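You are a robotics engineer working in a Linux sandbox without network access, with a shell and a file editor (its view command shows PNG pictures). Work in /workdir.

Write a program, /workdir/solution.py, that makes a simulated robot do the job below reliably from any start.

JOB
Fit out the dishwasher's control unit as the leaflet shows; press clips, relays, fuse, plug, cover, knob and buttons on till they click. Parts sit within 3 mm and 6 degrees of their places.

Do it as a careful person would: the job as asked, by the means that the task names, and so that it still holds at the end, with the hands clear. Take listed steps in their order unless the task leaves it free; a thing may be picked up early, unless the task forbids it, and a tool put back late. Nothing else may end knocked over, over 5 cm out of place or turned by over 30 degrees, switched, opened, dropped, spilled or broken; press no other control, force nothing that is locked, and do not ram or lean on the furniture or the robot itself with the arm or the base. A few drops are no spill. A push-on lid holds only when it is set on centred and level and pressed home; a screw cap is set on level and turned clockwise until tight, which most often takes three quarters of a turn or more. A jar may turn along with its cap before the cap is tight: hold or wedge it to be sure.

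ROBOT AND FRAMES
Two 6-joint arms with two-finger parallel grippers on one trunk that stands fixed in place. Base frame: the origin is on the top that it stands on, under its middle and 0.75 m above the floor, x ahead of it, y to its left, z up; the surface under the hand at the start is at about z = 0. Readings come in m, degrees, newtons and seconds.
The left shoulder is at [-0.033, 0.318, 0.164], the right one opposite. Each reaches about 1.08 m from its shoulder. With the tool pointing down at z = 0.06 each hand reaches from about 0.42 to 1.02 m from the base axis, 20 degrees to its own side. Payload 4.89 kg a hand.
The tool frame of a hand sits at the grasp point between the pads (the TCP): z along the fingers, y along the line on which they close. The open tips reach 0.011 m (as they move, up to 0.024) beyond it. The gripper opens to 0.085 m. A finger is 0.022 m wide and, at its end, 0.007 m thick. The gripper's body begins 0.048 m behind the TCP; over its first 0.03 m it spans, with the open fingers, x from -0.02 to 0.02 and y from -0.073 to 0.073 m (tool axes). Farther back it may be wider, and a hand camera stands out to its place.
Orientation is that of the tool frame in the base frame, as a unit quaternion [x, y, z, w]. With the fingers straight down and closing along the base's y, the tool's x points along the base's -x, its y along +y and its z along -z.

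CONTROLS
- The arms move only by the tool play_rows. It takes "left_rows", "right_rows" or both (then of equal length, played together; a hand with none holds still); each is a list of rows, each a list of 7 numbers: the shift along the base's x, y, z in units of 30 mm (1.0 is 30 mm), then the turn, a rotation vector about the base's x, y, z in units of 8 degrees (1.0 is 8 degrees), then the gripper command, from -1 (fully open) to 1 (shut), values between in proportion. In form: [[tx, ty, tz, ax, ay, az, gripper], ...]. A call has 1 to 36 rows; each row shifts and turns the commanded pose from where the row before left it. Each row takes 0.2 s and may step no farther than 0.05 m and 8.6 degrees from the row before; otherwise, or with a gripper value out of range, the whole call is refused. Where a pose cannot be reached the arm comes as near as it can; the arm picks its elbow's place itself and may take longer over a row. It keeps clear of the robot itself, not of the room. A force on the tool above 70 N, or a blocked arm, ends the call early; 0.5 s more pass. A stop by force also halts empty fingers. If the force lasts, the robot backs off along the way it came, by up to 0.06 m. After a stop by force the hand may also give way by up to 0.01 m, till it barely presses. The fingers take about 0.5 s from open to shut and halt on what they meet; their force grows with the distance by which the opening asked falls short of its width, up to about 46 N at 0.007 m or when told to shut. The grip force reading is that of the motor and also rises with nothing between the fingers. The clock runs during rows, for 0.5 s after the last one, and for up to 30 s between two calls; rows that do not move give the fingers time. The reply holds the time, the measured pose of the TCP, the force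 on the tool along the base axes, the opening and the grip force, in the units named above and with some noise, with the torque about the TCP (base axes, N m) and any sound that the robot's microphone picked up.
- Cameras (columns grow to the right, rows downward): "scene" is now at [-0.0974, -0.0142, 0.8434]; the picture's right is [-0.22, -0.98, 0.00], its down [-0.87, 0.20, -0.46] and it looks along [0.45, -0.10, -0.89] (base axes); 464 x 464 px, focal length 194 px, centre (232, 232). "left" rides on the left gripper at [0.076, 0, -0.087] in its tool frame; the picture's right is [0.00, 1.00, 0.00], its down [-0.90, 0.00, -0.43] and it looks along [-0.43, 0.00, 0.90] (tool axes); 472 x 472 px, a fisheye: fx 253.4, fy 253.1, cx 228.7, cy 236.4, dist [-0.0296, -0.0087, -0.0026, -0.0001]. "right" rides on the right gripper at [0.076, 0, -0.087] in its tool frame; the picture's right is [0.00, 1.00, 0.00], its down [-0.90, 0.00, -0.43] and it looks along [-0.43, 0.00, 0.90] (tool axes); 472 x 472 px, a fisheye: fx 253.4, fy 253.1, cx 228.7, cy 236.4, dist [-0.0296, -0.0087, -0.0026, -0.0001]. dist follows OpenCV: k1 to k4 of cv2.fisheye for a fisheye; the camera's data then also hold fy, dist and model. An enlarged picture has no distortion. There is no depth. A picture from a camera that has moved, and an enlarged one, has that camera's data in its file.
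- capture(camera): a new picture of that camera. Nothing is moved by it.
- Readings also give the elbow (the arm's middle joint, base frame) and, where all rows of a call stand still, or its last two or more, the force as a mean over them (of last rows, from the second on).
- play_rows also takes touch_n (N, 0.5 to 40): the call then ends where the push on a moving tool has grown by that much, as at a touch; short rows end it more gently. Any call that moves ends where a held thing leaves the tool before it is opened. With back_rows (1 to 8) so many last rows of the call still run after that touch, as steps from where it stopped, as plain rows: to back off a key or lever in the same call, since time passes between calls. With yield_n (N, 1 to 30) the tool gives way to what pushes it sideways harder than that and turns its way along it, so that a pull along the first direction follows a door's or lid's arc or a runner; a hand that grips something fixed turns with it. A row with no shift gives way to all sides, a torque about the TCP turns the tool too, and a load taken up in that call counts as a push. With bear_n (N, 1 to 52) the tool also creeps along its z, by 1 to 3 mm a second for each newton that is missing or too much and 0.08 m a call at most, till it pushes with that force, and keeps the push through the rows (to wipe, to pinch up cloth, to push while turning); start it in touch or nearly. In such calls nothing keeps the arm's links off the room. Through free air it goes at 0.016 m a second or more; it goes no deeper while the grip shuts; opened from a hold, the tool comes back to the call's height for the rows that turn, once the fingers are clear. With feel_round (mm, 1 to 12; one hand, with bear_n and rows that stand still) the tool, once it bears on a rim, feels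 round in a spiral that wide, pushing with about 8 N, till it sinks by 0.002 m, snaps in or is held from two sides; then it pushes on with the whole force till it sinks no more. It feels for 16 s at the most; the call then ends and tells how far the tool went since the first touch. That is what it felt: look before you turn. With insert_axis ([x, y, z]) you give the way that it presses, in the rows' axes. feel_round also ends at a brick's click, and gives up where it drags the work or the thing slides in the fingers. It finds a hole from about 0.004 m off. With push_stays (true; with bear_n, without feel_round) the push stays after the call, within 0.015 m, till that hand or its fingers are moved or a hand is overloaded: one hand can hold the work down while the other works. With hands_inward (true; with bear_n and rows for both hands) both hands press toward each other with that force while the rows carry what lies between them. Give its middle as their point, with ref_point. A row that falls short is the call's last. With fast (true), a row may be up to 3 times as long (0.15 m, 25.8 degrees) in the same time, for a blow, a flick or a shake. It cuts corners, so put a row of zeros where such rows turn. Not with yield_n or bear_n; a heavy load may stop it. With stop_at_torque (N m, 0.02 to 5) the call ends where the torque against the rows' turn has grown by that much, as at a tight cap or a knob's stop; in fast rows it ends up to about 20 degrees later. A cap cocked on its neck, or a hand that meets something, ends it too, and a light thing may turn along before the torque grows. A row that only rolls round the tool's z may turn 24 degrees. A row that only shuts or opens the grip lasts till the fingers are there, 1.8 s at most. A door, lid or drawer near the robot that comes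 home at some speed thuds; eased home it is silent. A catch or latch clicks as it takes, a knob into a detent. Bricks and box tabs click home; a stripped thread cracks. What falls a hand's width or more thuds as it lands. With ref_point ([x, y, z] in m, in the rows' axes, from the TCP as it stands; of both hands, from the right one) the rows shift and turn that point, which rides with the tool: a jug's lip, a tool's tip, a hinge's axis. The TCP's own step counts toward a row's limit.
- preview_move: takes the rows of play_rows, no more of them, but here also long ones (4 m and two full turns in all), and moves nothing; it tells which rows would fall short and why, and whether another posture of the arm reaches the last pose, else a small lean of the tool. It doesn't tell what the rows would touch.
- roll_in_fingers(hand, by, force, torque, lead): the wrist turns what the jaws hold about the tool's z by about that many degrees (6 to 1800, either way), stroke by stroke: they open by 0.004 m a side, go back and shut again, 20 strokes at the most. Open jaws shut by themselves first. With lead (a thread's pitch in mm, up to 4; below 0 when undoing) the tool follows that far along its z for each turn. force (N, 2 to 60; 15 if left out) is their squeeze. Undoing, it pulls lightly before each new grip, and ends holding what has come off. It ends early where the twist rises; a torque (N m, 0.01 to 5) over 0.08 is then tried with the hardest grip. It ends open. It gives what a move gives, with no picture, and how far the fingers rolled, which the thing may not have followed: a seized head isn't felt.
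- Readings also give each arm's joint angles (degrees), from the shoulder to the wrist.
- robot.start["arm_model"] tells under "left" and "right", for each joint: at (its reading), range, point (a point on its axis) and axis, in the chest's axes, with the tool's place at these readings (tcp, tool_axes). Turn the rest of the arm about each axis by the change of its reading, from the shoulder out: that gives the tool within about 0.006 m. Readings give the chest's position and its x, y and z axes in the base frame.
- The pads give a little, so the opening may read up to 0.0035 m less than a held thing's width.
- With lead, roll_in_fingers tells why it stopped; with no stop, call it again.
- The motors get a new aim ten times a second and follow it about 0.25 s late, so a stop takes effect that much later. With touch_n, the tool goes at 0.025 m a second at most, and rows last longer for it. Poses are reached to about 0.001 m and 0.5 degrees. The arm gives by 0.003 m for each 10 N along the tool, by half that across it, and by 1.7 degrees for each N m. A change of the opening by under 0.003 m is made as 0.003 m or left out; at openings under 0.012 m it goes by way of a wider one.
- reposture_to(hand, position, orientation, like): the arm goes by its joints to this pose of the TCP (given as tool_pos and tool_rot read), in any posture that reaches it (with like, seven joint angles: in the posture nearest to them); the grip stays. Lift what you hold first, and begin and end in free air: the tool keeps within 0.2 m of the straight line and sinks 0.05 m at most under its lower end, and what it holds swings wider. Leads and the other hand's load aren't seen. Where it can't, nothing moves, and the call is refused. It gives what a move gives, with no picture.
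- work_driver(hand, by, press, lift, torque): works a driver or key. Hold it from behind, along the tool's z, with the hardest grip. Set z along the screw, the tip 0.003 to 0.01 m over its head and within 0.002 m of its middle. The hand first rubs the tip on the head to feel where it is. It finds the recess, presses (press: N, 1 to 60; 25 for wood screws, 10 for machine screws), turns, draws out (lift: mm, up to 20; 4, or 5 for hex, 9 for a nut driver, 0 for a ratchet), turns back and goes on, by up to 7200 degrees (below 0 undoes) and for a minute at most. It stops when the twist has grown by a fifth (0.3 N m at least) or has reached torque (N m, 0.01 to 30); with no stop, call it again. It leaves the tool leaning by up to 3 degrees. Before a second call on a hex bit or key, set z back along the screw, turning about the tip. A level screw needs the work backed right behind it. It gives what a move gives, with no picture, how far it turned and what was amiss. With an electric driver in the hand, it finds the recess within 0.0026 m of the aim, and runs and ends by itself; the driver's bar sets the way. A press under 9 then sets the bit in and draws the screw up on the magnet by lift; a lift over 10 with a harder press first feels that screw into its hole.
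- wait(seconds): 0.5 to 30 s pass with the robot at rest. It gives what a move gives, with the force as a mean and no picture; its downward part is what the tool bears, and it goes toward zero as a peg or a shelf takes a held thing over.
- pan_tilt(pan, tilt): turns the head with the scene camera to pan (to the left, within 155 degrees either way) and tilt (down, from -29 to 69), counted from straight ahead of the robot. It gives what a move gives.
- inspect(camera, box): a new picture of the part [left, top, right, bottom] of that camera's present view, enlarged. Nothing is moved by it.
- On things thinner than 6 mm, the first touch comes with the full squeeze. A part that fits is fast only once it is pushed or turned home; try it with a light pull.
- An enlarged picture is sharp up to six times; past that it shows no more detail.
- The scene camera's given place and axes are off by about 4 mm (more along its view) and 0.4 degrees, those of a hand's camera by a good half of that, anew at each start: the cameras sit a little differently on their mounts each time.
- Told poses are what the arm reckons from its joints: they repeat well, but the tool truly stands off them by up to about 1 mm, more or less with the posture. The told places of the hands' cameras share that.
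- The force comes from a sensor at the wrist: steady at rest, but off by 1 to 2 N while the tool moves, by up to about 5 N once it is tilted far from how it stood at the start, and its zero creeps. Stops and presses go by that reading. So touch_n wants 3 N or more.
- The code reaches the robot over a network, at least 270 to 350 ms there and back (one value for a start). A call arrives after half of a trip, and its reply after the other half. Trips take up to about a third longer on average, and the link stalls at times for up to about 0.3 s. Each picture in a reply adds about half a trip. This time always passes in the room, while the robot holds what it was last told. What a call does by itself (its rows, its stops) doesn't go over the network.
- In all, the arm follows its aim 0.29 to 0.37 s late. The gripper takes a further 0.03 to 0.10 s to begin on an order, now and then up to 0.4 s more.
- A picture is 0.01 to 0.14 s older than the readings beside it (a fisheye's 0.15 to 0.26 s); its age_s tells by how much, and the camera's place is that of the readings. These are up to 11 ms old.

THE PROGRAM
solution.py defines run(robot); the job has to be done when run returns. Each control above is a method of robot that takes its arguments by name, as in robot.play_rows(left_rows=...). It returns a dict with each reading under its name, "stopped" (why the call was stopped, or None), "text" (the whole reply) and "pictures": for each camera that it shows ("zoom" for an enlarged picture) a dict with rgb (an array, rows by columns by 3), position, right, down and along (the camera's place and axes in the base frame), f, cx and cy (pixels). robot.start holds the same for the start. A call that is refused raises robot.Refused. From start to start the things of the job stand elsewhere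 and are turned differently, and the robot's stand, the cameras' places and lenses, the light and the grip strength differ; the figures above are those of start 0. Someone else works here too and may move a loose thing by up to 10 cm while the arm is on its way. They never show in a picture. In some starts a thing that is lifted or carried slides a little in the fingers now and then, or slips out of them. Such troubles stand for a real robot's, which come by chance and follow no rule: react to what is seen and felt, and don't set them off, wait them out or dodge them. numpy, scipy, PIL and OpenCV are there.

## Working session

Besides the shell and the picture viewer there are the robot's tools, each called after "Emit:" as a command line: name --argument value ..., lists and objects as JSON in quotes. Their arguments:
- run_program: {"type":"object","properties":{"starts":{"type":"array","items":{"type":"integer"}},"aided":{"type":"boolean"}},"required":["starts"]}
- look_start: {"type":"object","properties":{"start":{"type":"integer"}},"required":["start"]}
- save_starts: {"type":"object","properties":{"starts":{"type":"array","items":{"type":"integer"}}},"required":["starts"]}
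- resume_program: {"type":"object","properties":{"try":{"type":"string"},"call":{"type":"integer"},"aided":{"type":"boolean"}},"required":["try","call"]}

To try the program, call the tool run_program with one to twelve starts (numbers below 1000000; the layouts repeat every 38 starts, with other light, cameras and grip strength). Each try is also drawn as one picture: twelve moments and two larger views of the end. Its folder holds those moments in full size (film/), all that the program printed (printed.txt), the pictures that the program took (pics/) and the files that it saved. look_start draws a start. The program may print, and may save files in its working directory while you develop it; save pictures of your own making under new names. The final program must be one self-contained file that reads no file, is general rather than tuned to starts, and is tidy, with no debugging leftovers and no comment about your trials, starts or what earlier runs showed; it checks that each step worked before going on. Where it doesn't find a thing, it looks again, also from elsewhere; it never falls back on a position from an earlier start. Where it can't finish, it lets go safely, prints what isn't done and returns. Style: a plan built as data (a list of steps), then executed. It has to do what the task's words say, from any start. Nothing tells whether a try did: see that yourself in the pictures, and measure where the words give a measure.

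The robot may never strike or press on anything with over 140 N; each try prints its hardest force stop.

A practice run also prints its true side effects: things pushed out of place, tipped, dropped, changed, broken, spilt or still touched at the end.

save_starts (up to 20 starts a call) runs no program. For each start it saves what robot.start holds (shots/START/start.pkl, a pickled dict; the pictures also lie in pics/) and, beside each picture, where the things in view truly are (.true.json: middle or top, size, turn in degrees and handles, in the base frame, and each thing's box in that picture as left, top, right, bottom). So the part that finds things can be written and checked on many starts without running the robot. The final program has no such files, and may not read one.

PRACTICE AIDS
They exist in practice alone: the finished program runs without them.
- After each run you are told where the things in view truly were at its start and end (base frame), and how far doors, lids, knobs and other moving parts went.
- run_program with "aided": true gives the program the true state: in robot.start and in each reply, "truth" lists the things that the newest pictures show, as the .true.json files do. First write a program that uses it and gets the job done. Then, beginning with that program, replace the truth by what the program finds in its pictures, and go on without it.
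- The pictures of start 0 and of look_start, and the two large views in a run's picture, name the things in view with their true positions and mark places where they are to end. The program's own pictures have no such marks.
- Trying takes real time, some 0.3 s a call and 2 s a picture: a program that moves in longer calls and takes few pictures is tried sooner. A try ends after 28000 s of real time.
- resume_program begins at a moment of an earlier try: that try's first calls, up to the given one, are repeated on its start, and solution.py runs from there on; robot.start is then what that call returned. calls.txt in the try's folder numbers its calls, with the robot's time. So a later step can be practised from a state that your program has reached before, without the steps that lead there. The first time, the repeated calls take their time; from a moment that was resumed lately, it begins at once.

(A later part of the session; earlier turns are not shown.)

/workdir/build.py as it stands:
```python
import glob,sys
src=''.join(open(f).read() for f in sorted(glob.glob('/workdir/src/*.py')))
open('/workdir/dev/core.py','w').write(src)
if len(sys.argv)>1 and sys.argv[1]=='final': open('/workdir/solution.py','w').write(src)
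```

```bash
cd /workdir && python build.py && python build.py final && awk 'length>120' solution.py | wc -l && wc -l solution.py && diff solution.py dev/final_031.py
```

```text
0
1934 solution.py
75,79d74
< def headed(frame, direction):
<     """The pose turned about its own z, till its x is as near to a direction as it gets."""
<     return frame @ turn('z', heading(direction @ frame[:3, :3]))
< 
< 
572,573c567
<     frame = unpack(state)[0]
<     return headed(frame, start[:3, 0]) if shape.is_round else frame, agree / shape.clarity
---
>     return unpack(state)[0], agree / shape.clarity
1328c1322
<             frame = headed(frame, self.scene.board.frame[:3, 0])
---
>             frame = frame @ turn('z', heading(self.scene.board.frame[:3, 0] @ frame[:3, :3]))
1833,1834c1827,1828
<     def bring_over(self, hand, target, look=True):
<         """Carries the load over a target; a look tells how far it has slid in the fingers."""
---
>     def bring_over(self, hand, target):
>         """Carries the load over a target, sees whether it has slid in the fingers and allows for that."""
1837,1838c1831
<         if look:
<             self.finder.follow_load(hand, hand.view(*self.in_sight(hand, load), of_load=True))
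---
>         self.finder.follow_load(hand, hand.view(*self.in_sight(hand, load), of_load=True))
1841d1833
<         """Sets the load down; a small part just as planned, since a slanted hand has no room to turn further."""
1843c1835
<         self.bring_over(hand, move.target, look=not move.thing.shape.tumbles)
---
>         self.bring_over(hand, move.target)
```

```bash
cd /workdir && cp solution.py dev/final_037.py && cd dev && timeout 550 python dry.py "[0,1,13]" 0 2>&1 | tail -20
```

```text
0 OK  21 10s  
1 OK  21 7s  
13 OK  22 10s  
```

Emit:
run_program --starts '[154,155,157,158,161,164,168,172,178,187]'

```text
start 154: the program ran to its end; ended at 993 s after 552 calls; force stops 0; side effects: none; picture: runs/037_start154/film.png
truly, at the start (base frame, m): control housing middle [0.22, -0.07, 0.026], turned 28.0 degrees; circuit card middle [0.262, 0.136, 0.042], turned 8.0 degrees; white clip middle [0.357, -0.418, 0.016], turned -19.0 degrees; white clip middle [0.399, -0.433, 0.016], turned -7.0 degrees; blue relay middle [0.385, 0.12, 0.025], turned -90.0 degrees; blue relay middle [0.471, 0.059, 0.009], turned 12.0 degrees; orange relay middle [0.417, -0.166, 0.02], turned -83.0 degrees; fuse middle [0.465, 0.013, 0.007], turned -86.0 degrees; coding plug middle [0.385, -0.128, 0.023], turned -90.0 degrees; control cover middle [0.268, -0.375, 0.036], turned -90.0 degrees; program knob middle [0.385, -0.21, 0.019], turned -90.0 degrees; green button middle [0.385, -0.28, 0.017], turned -90.0 degrees; red button middle [0.44, -0.111, 0.008], turned 16.0 degrees; teal napkin middle [0.42, -0.605, 0.019], its own corners [[0.491, -0.613, 0.002], [0.465, -0.687, 0.001], [0.424, -0.636, 0.049], [0.442, -0.522, 0.001]], 26% lying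 open; control unit leaflet middle [0.578, -0.24, 0.133], turned -86.0 degrees; control unit parts board middle [0.31, -0.13, 0.009], turned -90.0 degrees
truly, at the end (base frame, m): control housing middle [0.269, -0.12, 0.028], turned -90.0 degrees; circuit card middle [0.268, -0.137, 0.051], turned -90.0 degrees; white clip middle [0.225, -0.062, 0.034], turned -18.0 degrees; white clip middle [0.312, -0.211, 0.034], turned -9.0 degrees; blue relay middle [0.3, -0.079, 0.042], turned -90.0 degrees; blue relay middle [0.3, -0.117, 0.041], turned -90.0 degrees; orange relay middle [0.3, -0.159, 0.043], turned -91.0 degrees; fuse middle [0.26, -0.079, 0.04], turned -90.0 degrees; coding plug middle [0.272, -0.197, 0.04], turned -90.0 degrees; control cover middle [0.269, -0.12, 0.056], turned -90.0 degrees; program knob middle [0.23, -0.106, 0.078], turned -90.0 degrees; green button middle [0.23, -0.154, 0.075], turned -90.0 degrees; red button middle [0.23, -0.188, 0.075], turned 16.0 degrees; teal napkin middle [0.42, -0.605, 0.019], its own corners [[0.491, -0.613, 0.002], [0.465, -0.687, 0.001], [0.424, -0.636, 0.049], [0.442, -0.522, 0.001]], 26% lying open; green shorts middle [0.502, 0.379, 0.031], its own corners (two of the hem, then the upper outer ends) [[0.542, 0.425, 0.001], [0.436, 0.406, 0.001], [0.424, 0.394, 0.034], [0.499, 0.484, 0.002]], the middle of its top edge [0.422, 0.344, 0.057], 22% lying open
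the control unit is fitted out

start 155: the program ran to its end; ended at 965 s after 557 calls; force stops 0; side effects: none; picture: runs/037_start155/film.png
truly, at the start (base frame, m): control housing middle [0.197, -0.094, 0.025], turned 173.0 degrees; circuit card middle [0.21, 0.123, 0.042], turned 133.0 degrees; white clip middle [0.412, -0.394, 0.016], turned -19.0 degrees; white clip middle [0.367, -0.406, 0.016], turned 96.0 degrees; blue relay middle [0.378, 0.164, 0.019], turned 172.0 degrees; blue relay middle [0.453, 0.071, 0.009], turned 42.0 degrees; orange relay middle [0.454, -0.122, 0.011], turned -83.0 degrees; fuse middle [0.343, -0.231, 0.016], turned 79.0 degrees; coding plug middle [0.385, -0.128, 0.023], turned -90.0 degrees; control cover middle [0.268, -0.375, 0.036], turned -90.0 degrees; program knob middle [0.385, -0.21, 0.019], turned -90.0 degrees; green button middle [0.385, -0.28, 0.017], turned -90.0 degrees; red button middle [0.454, -0.247, 0.008], turned 6.0 degrees; control unit leaflet middle [0.618, -0.131, 0.133], turned -89.0 degrees; teal napkin middle [0.42, -0.605, 0.019], its own corners [[0.491, -0.613, 0.002], [0.465, -0.687, 0.001], [0.424, -0.636, 0.049], [0.442, -0.522, 0.001]], 26% lying open; control unit parts board middle [0.31, -0.13, 0.009], turned -90.0 degrees
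truly, at the end (base frame, m): control housing middle [0.268, -0.12, 0.028], turned -90.0 degrees; circuit card middle [0.267, -0.137, 0.051], turned -91.0 degrees; white clip middle [0.311, -0.211, 0.034], turned -19.0 degrees; white clip middle [0.224, -0.062, 0.034], turned 99.0 degrees; blue relay middle [0.299, -0.117, 0.042], turned 89.0 degrees; blue relay middle [0.3, -0.079, 0.041], turned 89.0 degrees; orange relay middle [0.299, -0.159, 0.043], turned -90.0 degrees; fuse middle [0.26, -0.079, 0.04], turned 90.0 degrees; coding plug middle [0.271, -0.197, 0.04], turned -91.0 degrees; control cover middle [0.268, -0.12, 0.056], turned -90.0 degrees; program knob middle [0.23, -0.106, 0.078], turned -90.0 degrees; green button middle [0.229, -0.154, 0.075], turned -91.0 degrees; red button middle [0.229, -0.188, 0.075], turned 6.0 degrees; teal napkin middle [0.42, -0.605, 0.019], its own corners [[0.491, -0.613, 0.002], [0.465, -0.687, 0.001], [0.424, -0.636, 0.049], [0.442, -0.522, 0.001]], 26% lying open; green shorts middle [0.502, 0.379, 0.031], its own corners (two of the hem, then the upper outer ends) [[0.542, 0.425, 0.001], [0.436, 0.406, 0.001], [0.424, 0.394, 0.034], [0.499, 0.484, 0.002]], the middle of its top edge [0.422, 0.344, 0.057], 22% lying open
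the control unit is fitted out

start 157: the program ran to its end; ended at 1124 s after 628 calls; force stops 0; side effects: none; picture: runs/037_start157/film.png
truly, at the start (base frame, m): control housing middle [0.268, -0.12, 0.028], turned -90.0 degrees; circuit card middle [0.214, 0.11, 0.043], turned -69.0 degrees; white clip middle [0.42, -0.432, 0.016], turned 145.0 degrees; white clip middle [0.355, -0.443, 0.016], turned -159.0 degrees; blue relay middle [0.399, 0.182, 0.018], turned -75.0 degrees; blue relay middle [0.452, -0.088, 0.009], turned 141.0 degrees; orange relay middle [0.441, -0.219, 0.013], turned 112.0 degrees; fuse middle [0.452, -0.168, 0.007], turned -23.0 degrees; coding plug middle [0.385, -0.128, 0.023], turned -90.0 degrees; control cover middle [0.268, -0.375, 0.036], turned -90.0 degrees; program knob middle [0.385, -0.21, 0.019], turned -90.0 degrees; green button middle [0.385, -0.28, 0.017], turned -90.0 degrees; red button middle [0.459, -0.348, 0.008], turned -161.0 degrees; control unit leaflet middle [0.598, -0.115, 0.133], turned -92.0 degrees; teal napkin middle [0.419, -0.606, 0.019], its own corners [[0.491, -0.614, 0.002], [0.465, -0.687, 0.001], [0.424, -0.636, 0.049], [0.442, -0.522, 0.001]], 26% lying open; control unit parts board middle [0.31, -0.13, 0.009], turned -90.0 degrees
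truly, at the end (base frame, m): control housing middle [0.27, -0.12, 0.028], turned -90.0 degrees; circuit card middle [0.269, -0.138, 0.051], turned -90.0 degrees; white clip middle [0.314, -0.211, 0.034], turned 134.0 degrees; white clip middle [0.226, -0.063, 0.034], turned -166.0 degrees; blue relay middle [0.301, -0.118, 0.041], turned -90.0 degrees; blue relay middle [0.301, -0.08, 0.041], turned -91.0 degrees; orange relay middle [0.301, -0.16, 0.043], turned -91.0 degrees; fuse middle [0.261, -0.079, 0.04], turned 89.0 degrees; coding plug middle [0.273, -0.198, 0.04], turned -91.0 degrees; control cover middle [0.27, -0.12, 0.056], turned -90.0 degrees; program knob middle [0.231, -0.108, 0.078], turned -91.0 degrees; green button middle [0.231, -0.156, 0.075], turned -88.0 degrees; red button middle [0.231, -0.19, 0.075], turned -163.0 degrees; teal napkin middle [0.419, -0.606, 0.019], its own corners [[0.491, -0.614, 0.002], [0.465, -0.687, 0.001], [0.424, -0.636, 0.049], [0.442, -0.522, 0.001]], 26% lying open; green shorts middle [0.502, 0.379, 0.031], its own corners (two of the hem, then the upper outer ends) [[0.543, 0.425, 0.001], [0.436, 0.405, 0.001], [0.424, 0.394, 0.034], [0.499, 0.484, 0.002]], the middle of its top edge [0.422, 0.344, 0.057], 22% lying open
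fuse: the fuse slipped out
the control unit is fitted out

start 158: the program ran to its end; ended at 1027 s after 588 calls; force stops 0; side effects: none; picture: runs/037_start158/film.png
truly, at the start (base frame, m): control housing middle [0.222, -0.07, 0.028], turned 85.0 degrees; circuit card middle [0.215, 0.171, 0.042], turned 169.0 degrees; white clip middle [0.35, -0.383, 0.016], turned -94.0 degrees; white clip middle [0.351, -0.437, 0.016], turned -35.0 degrees; blue relay middle [0.341, 0.112, 0.018], turned -176.0 degrees; blue relay middle [0.327, 0.057, 0.018], turned 151.0 degrees; orange relay middle [0.469, 0.075, 0.011], turned 73.0 degrees; fuse middle [0.464, -0.059, 0.007], turned 25.0 degrees; coding plug middle [0.377, -0.131, 0.023], turned -90.0 degrees; control cover middle [0.261, -0.379, 0.036], turned -90.0 degrees; program knob middle [0.378, -0.213, 0.019], turned -90.0 degrees; green button middle [0.378, -0.283, 0.017], turned -90.0 degrees; red button middle [0.459, -0.224, 0.008], turned -71.0 degrees; teal napkin middle [0.419, -0.606, 0.019], its own corners [[0.491, -0.614, 0.002], [0.465, -0.687, 0.001], [0.424, -0.636, 0.049], [0.442, -0.522, 0.001]], 26% lying open; control unit parts board middle [0.302, -0.134, 0.009], turned -90.0 degrees; control unit leaflet middle [0.602, -0.208, 0.133], turned -89.0 degrees
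truly, at the end (base frame, m): control housing middle [0.262, -0.122, 0.028], turned -91.0 degrees; circuit card middle [0.261, -0.139, 0.051], turned -91.0 degrees; white clip middle [0.219, -0.064, 0.034], turned -101.0 degrees; white clip middle [0.304, -0.214, 0.034], turned -36.0 degrees; blue relay middle [0.295, -0.082, 0.042], turned -91.0 degrees; blue relay middle [0.293, -0.119, 0.042], turned 89.0 degrees; orange relay middle [0.293, -0.162, 0.044], turned -90.0 degrees; fuse middle [0.254, -0.081, 0.04], turned -91.0 degrees; coding plug middle [0.264, -0.199, 0.039], turned -91.0 degrees; control cover middle [0.262, -0.122, 0.056], turned -91.0 degrees; program knob middle [0.224, -0.109, 0.078], turned -91.0 degrees; green button middle [0.223, -0.157, 0.075], turned -82.0 degrees; red button middle [0.222, -0.191, 0.075], turned -74.0 degrees; teal napkin middle [0.419, -0.606, 0.019], its own corners [[0.491, -0.614, 0.002], [0.465, -0.687, 0.001], [0.424, -0.636, 0.049], [0.442, -0.522, 0.001]], 26% lying open; green shorts middle [0.502, 0.379, 0.031], its own corners (two of the hem, then the upper outer ends) [[0.543, 0.425, 0.001], [0.436, 0.405, 0.001], [0.424, 0.394, 0.034], [0.499, 0.484, 0.002]], the middle of its top edge [0.422, 0.344, 0.057], 22% lying open
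green button: the green button slipped out
the control unit is fitted out

start 161: the program ran to its end; ended at 879 s after 515 calls; force stops 0; side effects: none; picture: runs/037_start161/film.png
truly, at the start (base frame, m): control housing middle [0.268, -0.07, 0.028], turned -90.0 degrees; circuit card middle [0.243, 0.164, 0.044], turned -66.0 degrees; white clip middle [0.418, -0.308, 0.016], turned -67.0 degrees; white clip middle [0.382, -0.349, 0.016], turned -90.0 degrees; blue relay middle [0.385, 0.17, 0.025], turned -90.0 degrees; blue relay middle [0.35, 0.115, 0.018], turned -57.0 degrees; orange relay middle [0.472, 0.014, 0.011], turned 110.0 degrees; fuse middle [0.456, -0.054, 0.007], turned 35.0 degrees; coding plug middle [0.385, -0.078, 0.023], turned -90.0 degrees; control cover middle [0.268, -0.325, 0.036], turned -90.0 degrees; program knob middle [0.385, -0.16, 0.019], turned -90.0 degrees; green button middle [0.385, -0.23, 0.017], turned -90.0 degrees; red button middle [0.47, -0.284, 0.008], turned 3.0 degrees; control unit leaflet middle [0.6, -0.08, 0.133], turned -90.0 degrees; teal napkin middle [0.419, -0.556, 0.019], its own corners [[0.491, -0.564, 0.002], [0.465, -0.637, 0.001], [0.424, -0.586, 0.049], [0.442, -0.472, 0.001]], 26% lying open; control unit parts board middle [0.31, -0.08, 0.009], turned -90.0 degrees
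truly, at the end (base frame, m): control housing middle [0.268, -0.07, 0.028], turned -90.0 degrees; circuit card middle [0.268, -0.087, 0.051], turned -90.0 degrees; white clip middle [0.312, -0.161, 0.034], turned -69.0 degrees; white clip middle [0.224, -0.013, 0.034], turned -90.0 degrees; blue relay middle [0.3, -0.067, 0.042], turned -90.0 degrees; blue relay middle [0.3, -0.029, 0.041], turned -90.0 degrees; orange relay middle [0.3, -0.109, 0.043], turned -90.0 degrees; fuse middle [0.26, -0.029, 0.04], turned -90.0 degrees; coding plug middle [0.272, -0.147, 0.039], turned -90.0 degrees; control cover middle [0.268, -0.07, 0.056], turned -90.0 degrees; program knob middle [0.23, -0.057, 0.078], turned -90.0 degrees; green button middle [0.23, -0.105, 0.075], turned -89.0 degrees; red button middle [0.23, -0.139, 0.075], turned 3.0 degrees; teal napkin middle [0.419, -0.556, 0.019], its own corners [[0.491, -0.564, 0.002], [0.465, -0.637, 0.001], [0.424, -0.586, 0.049], [0.442, -0.472, 0.001]], 26% lying open; green shorts middle [0.502, 0.429, 0.031], its own corners (two of the hem, then the upper outer ends) [[0.543, 0.475, 0.001], [0.436, 0.455, 0.001], [0.424, 0.444, 0.034], [0.499, 0.534, 0.002]], the middle of its top edge [0.422, 0.394, 0.057], 22% lying open
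the control unit is fitted out

start 164: the program ran to its end; ended at 1048 s after 588 calls; force stops 0; side effects: none; picture: runs/037_start164/film.png
truly, at the start (base frame, m): control housing middle [0.229, -0.089, 0.026], turned 14.0 degrees; circuit card middle [0.225, 0.158, 0.044], turned -22.0 degrees; white clip middle [0.434, -0.39, 0.007], turned -167.0 degrees; white clip middle [0.391, -0.356, 0.016], turned 64.0 degrees; blue relay middle [0.422, 0.18, 0.018], turned -28.0 degrees; blue relay middle [0.336, 0.031, 0.018], turned 156.0 degrees; orange relay middle [0.438, -0.025, 0.014], turned -81.0 degrees; fuse middle [0.433, 0.025, 0.012], turned 90.0 degrees; coding plug middle [0.385, -0.128, 0.023], turned -90.0 degrees; control cover middle [0.268, -0.375, 0.036], turned -90.0 degrees; program knob middle [0.385, -0.21, 0.019], turned -90.0 degrees; green button middle [0.385, -0.28, 0.017], turned -90.0 degrees; red button middle [0.484, -0.06, 0.008], turned -3.0 degrees; teal napkin middle [0.42, -0.605, 0.019], its own corners [[0.491, -0.613, 0.002], [0.465, -0.687, 0.001], [0.424, -0.636, 0.049], [0.442, -0.522, 0.001]], 26% lying open; control unit leaflet middle [0.617, -0.161, 0.133], turned -93.0 degrees; control unit parts board middle [0.31, -0.13, 0.009], turned -90.0 degrees
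truly, at the end (base frame, m): control housing middle [0.267, -0.13, 0.028], turned -90.0 degrees; circuit card middle [0.267, -0.147, 0.051], turned -90.0 degrees; white clip middle [0.311, -0.221, 0.035], turned -167.0 degrees; white clip middle [0.223, -0.073, 0.034], turned 64.0 degrees; blue relay middle [0.299, -0.127, 0.042], turned -90.0 degrees; blue relay middle [0.299, -0.089, 0.042], turned 90.0 degrees; orange relay middle [0.299, -0.169, 0.043], turned -90.0 degrees; fuse middle [0.259, -0.09, 0.04], turned 90.0 degrees; coding plug middle [0.271, -0.207, 0.039], turned -90.0 degrees; control cover middle [0.267, -0.13, 0.056], turned -90.0 degrees; program knob middle [0.229, -0.117, 0.078], turned -91.0 degrees; green button middle [0.229, -0.165, 0.075], turned -90.0 degrees; red button middle [0.229, -0.199, 0.075], turned -3.0 degrees; teal napkin middle [0.42, -0.605, 0.019], its own corners [[0.491, -0.613, 0.002], [0.465, -0.687, 0.001], [0.424, -0.636, 0.049], [0.442, -0.522, 0.001]], 26% lying open; green shorts middle [0.502, 0.379, 0.031], its own corners (two of the hem, then the upper outer ends) [[0.542, 0.425, 0.001], [0.436, 0.406, 0.001], [0.424, 0.394, 0.034], [0.499, 0.484, 0.002]], the middle of its top edge [0.422, 0.344, 0.057], 22% lying open
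first blue relay: the first blue relay slipped out
the control unit is fitted out

start 168: the program ran to its end; ended at 1006 s after 560 calls; force stops 0; side effects: none; picture: runs/037_start168/film.png
truly, at the start (base frame, m): control housing middle [0.206, -0.097, 0.026], turned 30.0 degrees; circuit card middle [0.177, 0.119, 0.039], turned -16.0 degrees; white clip middle [0.419, -0.423, 0.016], turned -15.0 degrees; white clip middle [0.433, -0.358, 0.007], turned 133.0 degrees; blue relay middle [0.35, 0.127, 0.018], turned -20.0 degrees; blue relay middle [0.349, 0.076, 0.018], turned 14.0 degrees; orange relay middle [0.419, -0.279, 0.02], turned 102.0 degrees; fuse middle [0.472, -0.231, 0.007], turned -54.0 degrees; coding plug middle [0.385, -0.128, 0.023], turned -90.0 degrees; control cover middle [0.268, -0.375, 0.036], turned -90.0 degrees; program knob middle [0.385, -0.21, 0.019], turned -90.0 degrees; green button middle [0.385, -0.28, 0.017], turned -90.0 degrees; red button middle [0.478, -0.172, 0.008], turned 179.0 degrees; control unit leaflet middle [0.614, -0.097, 0.133], turned -88.0 degrees; teal napkin middle [0.419, -0.606, 0.019], its own corners [[0.491, -0.614, 0.002], [0.465, -0.687, 0.001], [0.424, -0.636, 0.049], [0.442, -0.522, 0.001]], 26% lying open; control unit parts board middle [0.31, -0.13, 0.009], turned -90.0 degrees
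truly, at the end (base frame, m): control housing middle [0.269, -0.121, 0.028], turned -90.0 degrees; circuit card middle [0.268, -0.138, 0.051], turned -90.0 degrees; white clip middle [0.313, -0.212, 0.034], turned -15.0 degrees; white clip middle [0.225, -0.064, 0.034], turned 133.0 degrees; blue relay middle [0.3, -0.118, 0.042], turned 90.0 degrees; blue relay middle [0.3, -0.08, 0.041], turned -90.0 degrees; orange relay middle [0.3, -0.16, 0.043], turned -90.0 degrees; fuse middle [0.26, -0.08, 0.04], turned -90.0 degrees; coding plug middle [0.272, -0.198, 0.04], turned -90.0 degrees; control cover middle [0.269, -0.121, 0.056], turned -90.0 degrees; program knob middle [0.23, -0.108, 0.078], turned -90.0 degrees; green button middle [0.23, -0.156, 0.075], turned -90.0 degrees; red button middle [0.23, -0.19, 0.075], turned 179.0 degrees; teal napkin middle [0.419, -0.606, 0.019], its own corners [[0.491, -0.614, 0.002], [0.465, -0.687, 0.001], [0.424, -0.636, 0.049], [0.442, -0.522, 0.001]], 26% lying open; green shorts middle [0.502, 0.379, 0.031], its own corners (two of the hem, then the upper outer ends) [[0.543, 0.425, 0.001], [0.436, 0.405, 0.001], [0.424, 0.394, 0.034], [0.499, 0.484, 0.002]], the middle of its top edge [0.422, 0.344, 0.057], 22% lying open
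the control unit is fitted out

start 172: the program ran to its end; ended at 941 s after 515 calls; force stops 0; side effects: none; picture: runs/037_start172/film.png
truly, at the start (base frame, m): control housing middle [0.268, -0.12, 0.028], turned -90.0 degrees; circuit card middle [0.27, 0.11, 0.044], turned -90.0 degrees; white clip middle [0.435, -0.425, 0.007], turned 45.0 degrees; white clip middle [0.398, -0.393, 0.016], turned -160.0 degrees; blue relay middle [0.372, 0.187, 0.018], turned -69.0 degrees; blue relay middle [0.463, -0.01, 0.009], turned -38.0 degrees; orange relay middle [0.449, 0.034, 0.011], turned 126.0 degrees; fuse middle [0.425, -0.064, 0.016], turned 172.0 degrees; coding plug middle [0.385, -0.128, 0.023], turned -90.0 degrees; control cover middle [0.268, -0.375, 0.036], turned -90.0 degrees; program knob middle [0.385, -0.21, 0.019], turned -90.0 degrees; green button middle [0.385, -0.28, 0.017], turned -90.0 degrees; red button middle [0.439, -0.138, 0.009], turned -91.0 degrees; control unit leaflet middle [0.61, -0.141, 0.133], turned -91.0 degrees; teal napkin middle [0.42, -0.605, 0.019], its own corners [[0.491, -0.613, 0.002], [0.465, -0.687, 0.001], [0.424, -0.636, 0.049], [0.442, -0.522, 0.001]], 26% lying open; control unit parts board middle [0.31, -0.13, 0.009], turned -90.0 degrees
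truly, at the end (base frame, m): control housing middle [0.268, -0.121, 0.028], turned -90.0 degrees; circuit card middle [0.267, -0.138, 0.051], turned -90.0 degrees; white clip middle [0.312, -0.212, 0.034], turned 46.0 degrees; white clip middle [0.224, -0.063, 0.034], turned -162.0 degrees; blue relay middle [0.299, -0.118, 0.042], turned -90.0 degrees; blue relay middle [0.299, -0.08, 0.041], turned -90.0 degrees; orange relay middle [0.299, -0.16, 0.043], turned 90.0 degrees; fuse middle [0.259, -0.08, 0.04], turned 89.0 degrees; coding plug middle [0.271, -0.198, 0.04], turned -90.0 degrees; control cover middle [0.268, -0.121, 0.056], turned -90.0 degrees; program knob middle [0.229, -0.108, 0.078], turned -90.0 degrees; green button middle [0.229, -0.156, 0.075], turned -90.0 degrees; red button middle [0.229, -0.19, 0.075], turned 45.0 degrees; teal napkin middle [0.42, -0.605, 0.019], its own corners [[0.491, -0.613, 0.002], [0.465, -0.687, 0.001], [0.424, -0.636, 0.049], [0.442, -0.522, 0.001]], 26% lying open; green shorts middle [0.502, 0.379, 0.031], its own corners (two of the hem, then the upper outer ends) [[0.542, 0.425, 0.001], [0.436, 0.406, 0.001], [0.424, 0.394, 0.034], [0.499, 0.484, 0.002]], the middle of its top edge [0.422, 0.344, 0.057], 22% lying open
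the control unit is fitted out

start 178: the program ran to its end; ended at 785 s after 424 calls; force stops 0; side effects: none; picture: runs/037_start178/film.png
truly, at the start (base frame, m): control housing middle [0.196, -0.043, 0.025], turned 173.0 degrees; circuit card middle [0.221, 0.144, 0.044], turned -160.0 degrees; white clip middle [0.385, -0.33, 0.016], turned -90.0 degrees; white clip middle [0.434, -0.343, 0.007], turned -19.0 degrees; blue relay middle [0.406, 0.233, 0.018], turned -56.0 degrees; blue relay middle [0.424, 0.098, 0.018], turned 44.0 degrees; orange relay middle [0.441, -0.114, 0.015], turned 28.0 degrees; fuse middle [0.452, -0.014, 0.007], turned 62.0 degrees; coding plug middle [0.385, -0.078, 0.023], turned -90.0 degrees; control cover middle [0.268, -0.325, 0.036], turned -90.0 degrees; program knob middle [0.385, -0.16, 0.019], turned -90.0 degrees; green button middle [0.385, -0.23, 0.017], turned -90.0 degrees; red button middle [0.441, -0.183, 0.008], turned -135.0 degrees; control unit leaflet middle [0.602, -0.101, 0.133], turned -85.0 degrees; teal napkin middle [0.419, -0.556, 0.019], its own corners [[0.491, -0.564, 0.002], [0.465, -0.637, 0.001], [0.424, -0.586, 0.049], [0.442, -0.472, 0.001]], 26% lying open; control unit parts board middle [0.31, -0.08, 0.009], turned -90.0 degrees
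truly, at the end (base frame, m): control housing middle [0.268, -0.071, 0.028], turned -90.0 degrees; circuit card middle [0.257, -0.087, 0.063], turned -91.0 degrees; white clip middle [0.385, -0.33, 0.016], turned -90.0 degrees; white clip middle [0.434, -0.343, 0.007], turned -19.0 degrees; blue relay middle [0.406, 0.233, 0.018], turned -56.0 degrees; blue relay middle [0.424, 0.098, 0.018], turned 44.0 degrees; orange relay middle [0.442, -0.114, 0.015], turned 28.0 degrees; fuse middle [0.452, -0.014, 0.007], turned 62.0 degrees; coding plug middle [0.385, -0.078, 0.023], turned -90.0 degrees; control cover middle [0.286, -0.321, 0.036], turned -91.0 degrees; program knob middle [0.385, -0.16, 0.019], turned -90.0 degrees; green button middle [0.385, -0.23, 0.017], turned -90.0 degrees; red button middle [0.441, -0.183, 0.008], turned -135.0 degrees; teal napkin middle [0.419, -0.556, 0.019], its own corners [[0.491, -0.564, 0.002], [0.465, -0.637, 0.001], [0.424, -0.586, 0.049], [0.442, -0.472, 0.001]], 26% lying open; green shorts middle [0.502, 0.429, 0.031], its own corners (two of the hem, then the upper outer ends) [[0.543, 0.475, 0.001], [0.436, 0.455, 0.001], [0.424, 0.444, 0.034], [0.499, 0.534, 0.002]], the middle of its top edge [0.422, 0.394, 0.057], 22% lying open
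housing: something is in the way
housing: the cover is not where it was
housing: the housing slipped out
card: the card does not find its way into its seat
card: the card is not where it was
card: the card is not where it was
card: the card does not find its way into its seat
card: the card is not where it was
card: the card is not where it was
card: the card does not find its way into its seat
not done: card, first clip, second clip, first blue relay, second blue relay, orange relay, fuse, plug, cover, knob, green button, red button

start 187: the program ran to its end; ended at 961 s after 549 calls; force stops 0; side effects: none; picture: runs/037_start187/film.png
truly, at the start (base frame, m): control housing middle [0.268, -0.12, 0.028], turned -90.0 degrees; circuit card middle [0.199, 0.164, 0.041], turned -26.0 degrees; white clip middle [0.419, -0.352, 0.016], turned -35.0 degrees; white clip middle [0.361, -0.385, 0.016], turned -31.0 degrees; blue relay middle [0.346, 0.095, 0.018], turned -6.0 degrees; blue relay middle [0.329, 0.018, 0.018], turned 30.0 degrees; orange relay middle [0.456, -0.272, 0.011], turned -159.0 degrees; fuse middle [0.478, -0.144, 0.007], turned 18.0 degrees; coding plug middle [0.385, -0.128, 0.023], turned -90.0 degrees; control cover middle [0.268, -0.375, 0.036], turned -90.0 degrees; program knob middle [0.385, -0.21, 0.019], turned -90.0 degrees; green button middle [0.385, -0.28, 0.017], turned -90.0 degrees; red button middle [0.487, -0.34, 0.008], turned -176.0 degrees; control unit leaflet middle [0.619, -0.153, 0.133], turned -87.0 degrees; teal napkin middle [0.419, -0.606, 0.019], its own corners [[0.491, -0.614, 0.002], [0.465, -0.687, 0.001], [0.424, -0.636, 0.049], [0.442, -0.522, 0.001]], 26% lying open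; control unit parts board middle [0.31, -0.13, 0.009], turned -90.0 degrees
truly, at the end (base frame, m): control housing middle [0.269, -0.119, 0.028], turned -90.0 degrees; circuit card middle [0.268, -0.137, 0.051], turned -90.0 degrees; white clip middle [0.313, -0.21, 0.034], turned -35.0 degrees; white clip middle [0.225, -0.062, 0.034], turned -31.0 degrees; blue relay middle [0.3, -0.117, 0.041], turned -90.0 degrees; blue relay middle [0.3, -0.079, 0.042], turned 90.0 degrees; orange relay middle [0.3, -0.159, 0.043], turned -90.0 degrees; fuse middle [0.26, -0.079, 0.04], turned -90.0 degrees; coding plug middle [0.272, -0.197, 0.04], turned -90.0 degrees; control cover middle [0.269, -0.119, 0.056], turned -90.0 degrees; program knob middle [0.23, -0.107, 0.078], turned -90.0 degrees; green button middle [0.23, -0.155, 0.075], turned -90.0 degrees; red button middle [0.23, -0.189, 0.075], turned -176.0 degrees; teal napkin middle [0.419, -0.606, 0.019], its own corners [[0.491, -0.614, 0.002], [0.465, -0.687, 0.001], [0.424, -0.636, 0.049], [0.442, -0.522, 0.001]], 26% lying open; green shorts middle [0.502, 0.379, 0.031], its own corners (two of the hem, then the upper outer ends) [[0.543, 0.425, 0.001], [0.436, 0.405, 0.001], [0.424, 0.394, 0.034], [0.499, 0.484, 0.002]], the middle of its top edge [0.422, 0.344, 0.057], 22% lying open
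the control unit is fitted out
```

```bash
cd /workdir; ls runs/037_start178 runs/037_start178/pics | head -150; cat runs/037_start178/printed.txt; cut -c1-160 runs/037_start178/calls.txt | head -230
```

```text
runs/037_start178:
calls.txt
film
film.png
pics
printed.txt
solution.py

runs/037_start178/pics:
000_left.json
000_left.png
000_right.json
000_right.png
000_scene.json
000_scene.png
006_zoom.json
006_zoom.png
007_zoom.json
007_zoom.png
011_zoom.json
011_zoom.png
012_zoom.json
012_zoom.png
018_zoom.json
018_zoom.png
019_zoom.json
019_zoom.png
023_zoom.json
023_zoom.png
024_zoom.json
024_zoom.png
028_zoom.json
028_zoom.png
038_zoom.json
038_zoom.png
042_zoom.json
042_zoom.png
046_zoom.json
046_zoom.png
050_zoom.json
050_zoom.png
054_zoom.json
054_zoom.png
060_zoom.json
060_zoom.png
064_zoom.json
064_zoom.png
067_zoom.json
067_zoom.png
071_zoom.json
071_zoom.png
075_zoom.json
075_zoom.png
079_zoom.json
079_zoom.png
083_zoom.json
083_zoom.png
087_zoom.json
087_zoom.png
093_zoom.json
093_zoom.png
102_zoom.json
102_zoom.png
114_zoom.json
114_zoom.png
115_zoom.json
115_zoom.png
119_zoom.json
119_zoom.png
120_zoom.json
120_zoom.png
125_zoom.json
125_zoom.png
126_zoom.json
126_zoom.png
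130_zoom.json
130_zoom.png
131_zoom.json
131_zoom.png
135_zoom.json
135_zoom.png
138_zoom.json
138_zoom.png
144_zoom.json
144_zoom.png
147_zoom.json
147_zoom.png
153_zoom.json
153_zoom.png
156_zoom.json
156_zoom.png
159_zoom.json
159_zoom.png
163_zoom.json
163_zoom.png
166_zoom.json
166_zoom.png
171_zoom.json
171_zoom.png
178_zoom.json
178_zoom.png
187_zoom.json
187_zoom.png
196_zoom.json
196_zoom.png
199_zoom.json
199_zoom.png
202_zoom.json
202_zoom.png
203_zoom.json
203_zoom.png
207_zoom.json
207_zoom.png
208_zoom.json
208_zoom.png
213_zoom.json
213_zoom.png
214_zoom.json
214_zoom.png
217_zoom.json
217_zoom.png
218_zoom.json
218_zoom.png
224_zoom.json
224_zoom.png
227_zoom.json
227_zoom.png
233_zoom.json
233_zoom.png
239_zoom.json
239_zoom.png
246_zoom.json
246_zoom.png
249_zoom.json
249_zoom.png
255_zoom.json
255_zoom.png
258_zoom.json
258_zoom.png
263_zoom.json
263_zoom.png
270_zoom.json
270_zoom.png
279_zoom.json
279_zoom.png
283_zoom.json
283_zoom.png
286_zoom.json
286_zoom.png
289_zoom.json
housing: something is in the way
housing: the cover is not where it was
housing: the housing slipped out
card: the card does not find its way into its seat
card: the card is not where it was
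card: the card is not where it was
card: the card does not find its way into its seat
card: the card is not where it was
card: the card is not where it was
card: the card does not find its way into its seat
not done: card, first clip, second clip, first blue relay, second blue relay, orange relay, fuse, plug, cover, knob, green button, red button
1 0.5 s preview_move
2 5.9 s play_rows
3 6.2 s preview_move
4 9.1 s play_rows
5 9.4 s inspect
6 9.9 s inspect
7 10.4 s preview_move
8 13.4 s play_rows
9 13.7 s inspect
10 14.2 s inspect
11 14.7 s preview_move
12 18.9 s play_rows
13 19.3 s preview_move
14 23.1 s play_rows
15 23.4 s inspect
16 23.9 s inspect
17 24.4 s preview_move
18 27.3 s play_rows
19 27.6 s inspect
20 28.3 s inspect
21 40.1 s preview_move
22 43.1 s play_rows
23 43.5 s inspect
24 44.0 s preview_move
25 44.4 s preview_move
26 44.7 s preview_move
27 45.1 s preview_move
28 45.4 s preview_move
29 45.8 s preview_move
30 46.2 s preview_move
31 49.8 s play_rows
32 50.1 s inspect
33 50.6 s preview_move
34 53.6 s play_rows
35 54.0 s inspect
36 54.5 s preview_move
37 57.5 s play_rows
38 57.8 s inspect
39 58.3 s preview_move
40 62.5 s play_rows
41 62.8 s inspect
42 63.3 s preview_move
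43 69.1 s play_rows
44 69.5 s inspect
45 70.5 s preview_move
46 75.3 s play_rows
47 75.7 s preview_move
48 79.1 s play_rows
49 79.4 s inspect
50 79.9 s preview_move
51 84.2 s play_rows
52 84.5 s inspect
53 85.0 s preview_move
54 88.0 s play_rows
55 88.3 s inspect
56 88.8 s preview_move
57 91.8 s play_rows
58 92.2 s inspect
59 92.7 s preview_move
60 96.9 s play_rows
61 97.2 s inspect
62 97.7 s preview_move
63 103.5 s play_rows
64 103.8 s inspect
65 119.0 s preview_move
66 122.8 s play_rows
67 123.1 s inspect
68 123.6 s preview_move
69 126.4 s play_rows
70 126.7 s inspect
71 127.9 s preview_move
72 128.2 s preview_move
73 128.6 s preview_move
74 136.4 s play_rows
75 136.8 s inspect
76 140.6 s play_rows
77 142.4 s play_rows
78 144.4 s play_rows
79 145.0 s preview_move
80 153.3 s play_rows
81 156.8 s play_rows
82 157.2 s inspect
83 160.7 s play_rows
84 161.2 s preview_move
85 169.4 s play_rows
86 173.2 s play_rows
87 176.2 s play_rows
88 178.0 s play_rows
89 180.0 s play_rows
90 180.4 s preview_move
91 187.8 s play_rows
92 188.2 s inspect
93 188.6 s inspect
94 189.1 s preview_move
95 192.1 s play_rows
96 192.5 s inspect
97 192.9 s inspect
98 193.5 s preview_move
99 197.7 s play_rows
100 198.0 s preview_move
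101 201.8 s play_rows
102 202.2 s inspect
103 202.6 s inspect
104 203.1 s preview_move
105 206.2 s play_rows
106 206.5 s inspect
107 207.0 s inspect
108 223.1 s preview_move
109 226.1 s play_rows
110 226.4 s inspect
111 226.9 s preview_move
112 229.7 s play_rows
113 230.0 s inspect
114 231.0 s preview_move
115 236.1 s play_rows
116 236.4 s preview_move
117 239.8 s play_rows
118 240.1 s inspect
119 240.6 s preview_move
120 243.6 s play_rows
121 243.9 s inspect
122 244.8 s preview_move
123 245.1 s preview_move
124 245.5 s preview_move
125 250.4 s play_rows
126 250.8 s inspect
127 251.3 s preview_move
128 256.1 s play_rows
129 256.4 s inspect
130 256.9 s preview_move
131 259.8 s play_rows
132 260.1 s inspect
133 261.1 s preview_move
134 265.3 s play_rows
135 265.6 s inspect
136 266.1 s preview_move
137 269.1 s play_rows
138 269.4 s inspect
139 270.1 s preview_move
140 270.5 s preview_move
141 270.9 s preview_move
142 275.9 s play_rows
143 276.2 s inspect
144 280.2 s play_rows
145 281.9 s play_rows
146 283.9 s play_rows
147 284.3 s preview_move
148 286.5 s play_rows
149 286.8 s inspect
150 291.0 s play_rows
151 292.8 s play_rows
152 294.9 s play_rows
153 295.2 s preview_move
154 295.6 s preview_move
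155 295.9 s preview_move
156 300.3 s play_rows
157 300.6 s inspect
158 304.3 s play_rows
159 306.0 s play_rows
160 308.2 s play_rows
161 308.8 s preview_move
162 314.0 s play_rows
163 314.4 s preview_move
164 317.8 s play_rows
165 318.1 s inspect
166 318.6 s preview_move
167 321.4 s play_rows
168 321.7 s inspect
169 322.7 s preview_move
170 326.9 s play_rows
171 327.2 s inspect
172 327.7 s inspect
173 328.2 s preview_move
174 331.2 s play_rows
175 331.6 s inspect
176 332.0 s inspect
177 332.5 s preview_move
178 336.7 s play_rows
179 337.1 s preview_move
180 340.9 s play_rows
181 341.2 s inspect
182 341.7 s inspect
183 342.2 s preview_move
184 345.2 s play_rows
185 345.6 s inspect
186 346.1 s inspect
187 360.9 s preview_move
188 365.7 s play_rows
189 366.1 s preview_move
190 370.3 s play_rows
191 370.6 s inspect
192 371.1 s preview_move
193 373.9 s play_rows
194 374.2 s inspect
195 375.3 s preview_move
196 375.6 s preview_move
197 376.0 s preview_move
198 380.4 s play_rows
199 380.7 s inspect
200 384.7 s play_rows
201 386.5 s play_rows
202 388.5 s play_rows
203 388.9 s preview_move
204 395.6 s play_rows
205 395.9 s inspect
206 400.5 s play_rows
207 402.3 s play_rows
208 404.3 s play_rows
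209 404.6 s preview_move
210 409.6 s play_rows
211 410.0 s inspect
212 410.5 s preview_move
213 413.3 s play_rows
214 413.6 s inspect
215 414.8 s preview_move
216 420.5 s play_rows
217 420.9 s preview_move
218 425.7 s play_rows
219 426.0 s inspect
220 426.5 s preview_move
221 429.6 s play_rows
222 429.9 s inspect
223 430.6 s preview_move
224 431.0 s preview_move
225 431.4 s preview_move
226 438.6 s play_rows
227 438.9 s inspect
228 442.7 s play_rows
229 444.5 s play_rows
230 446.5 s play_rows
```

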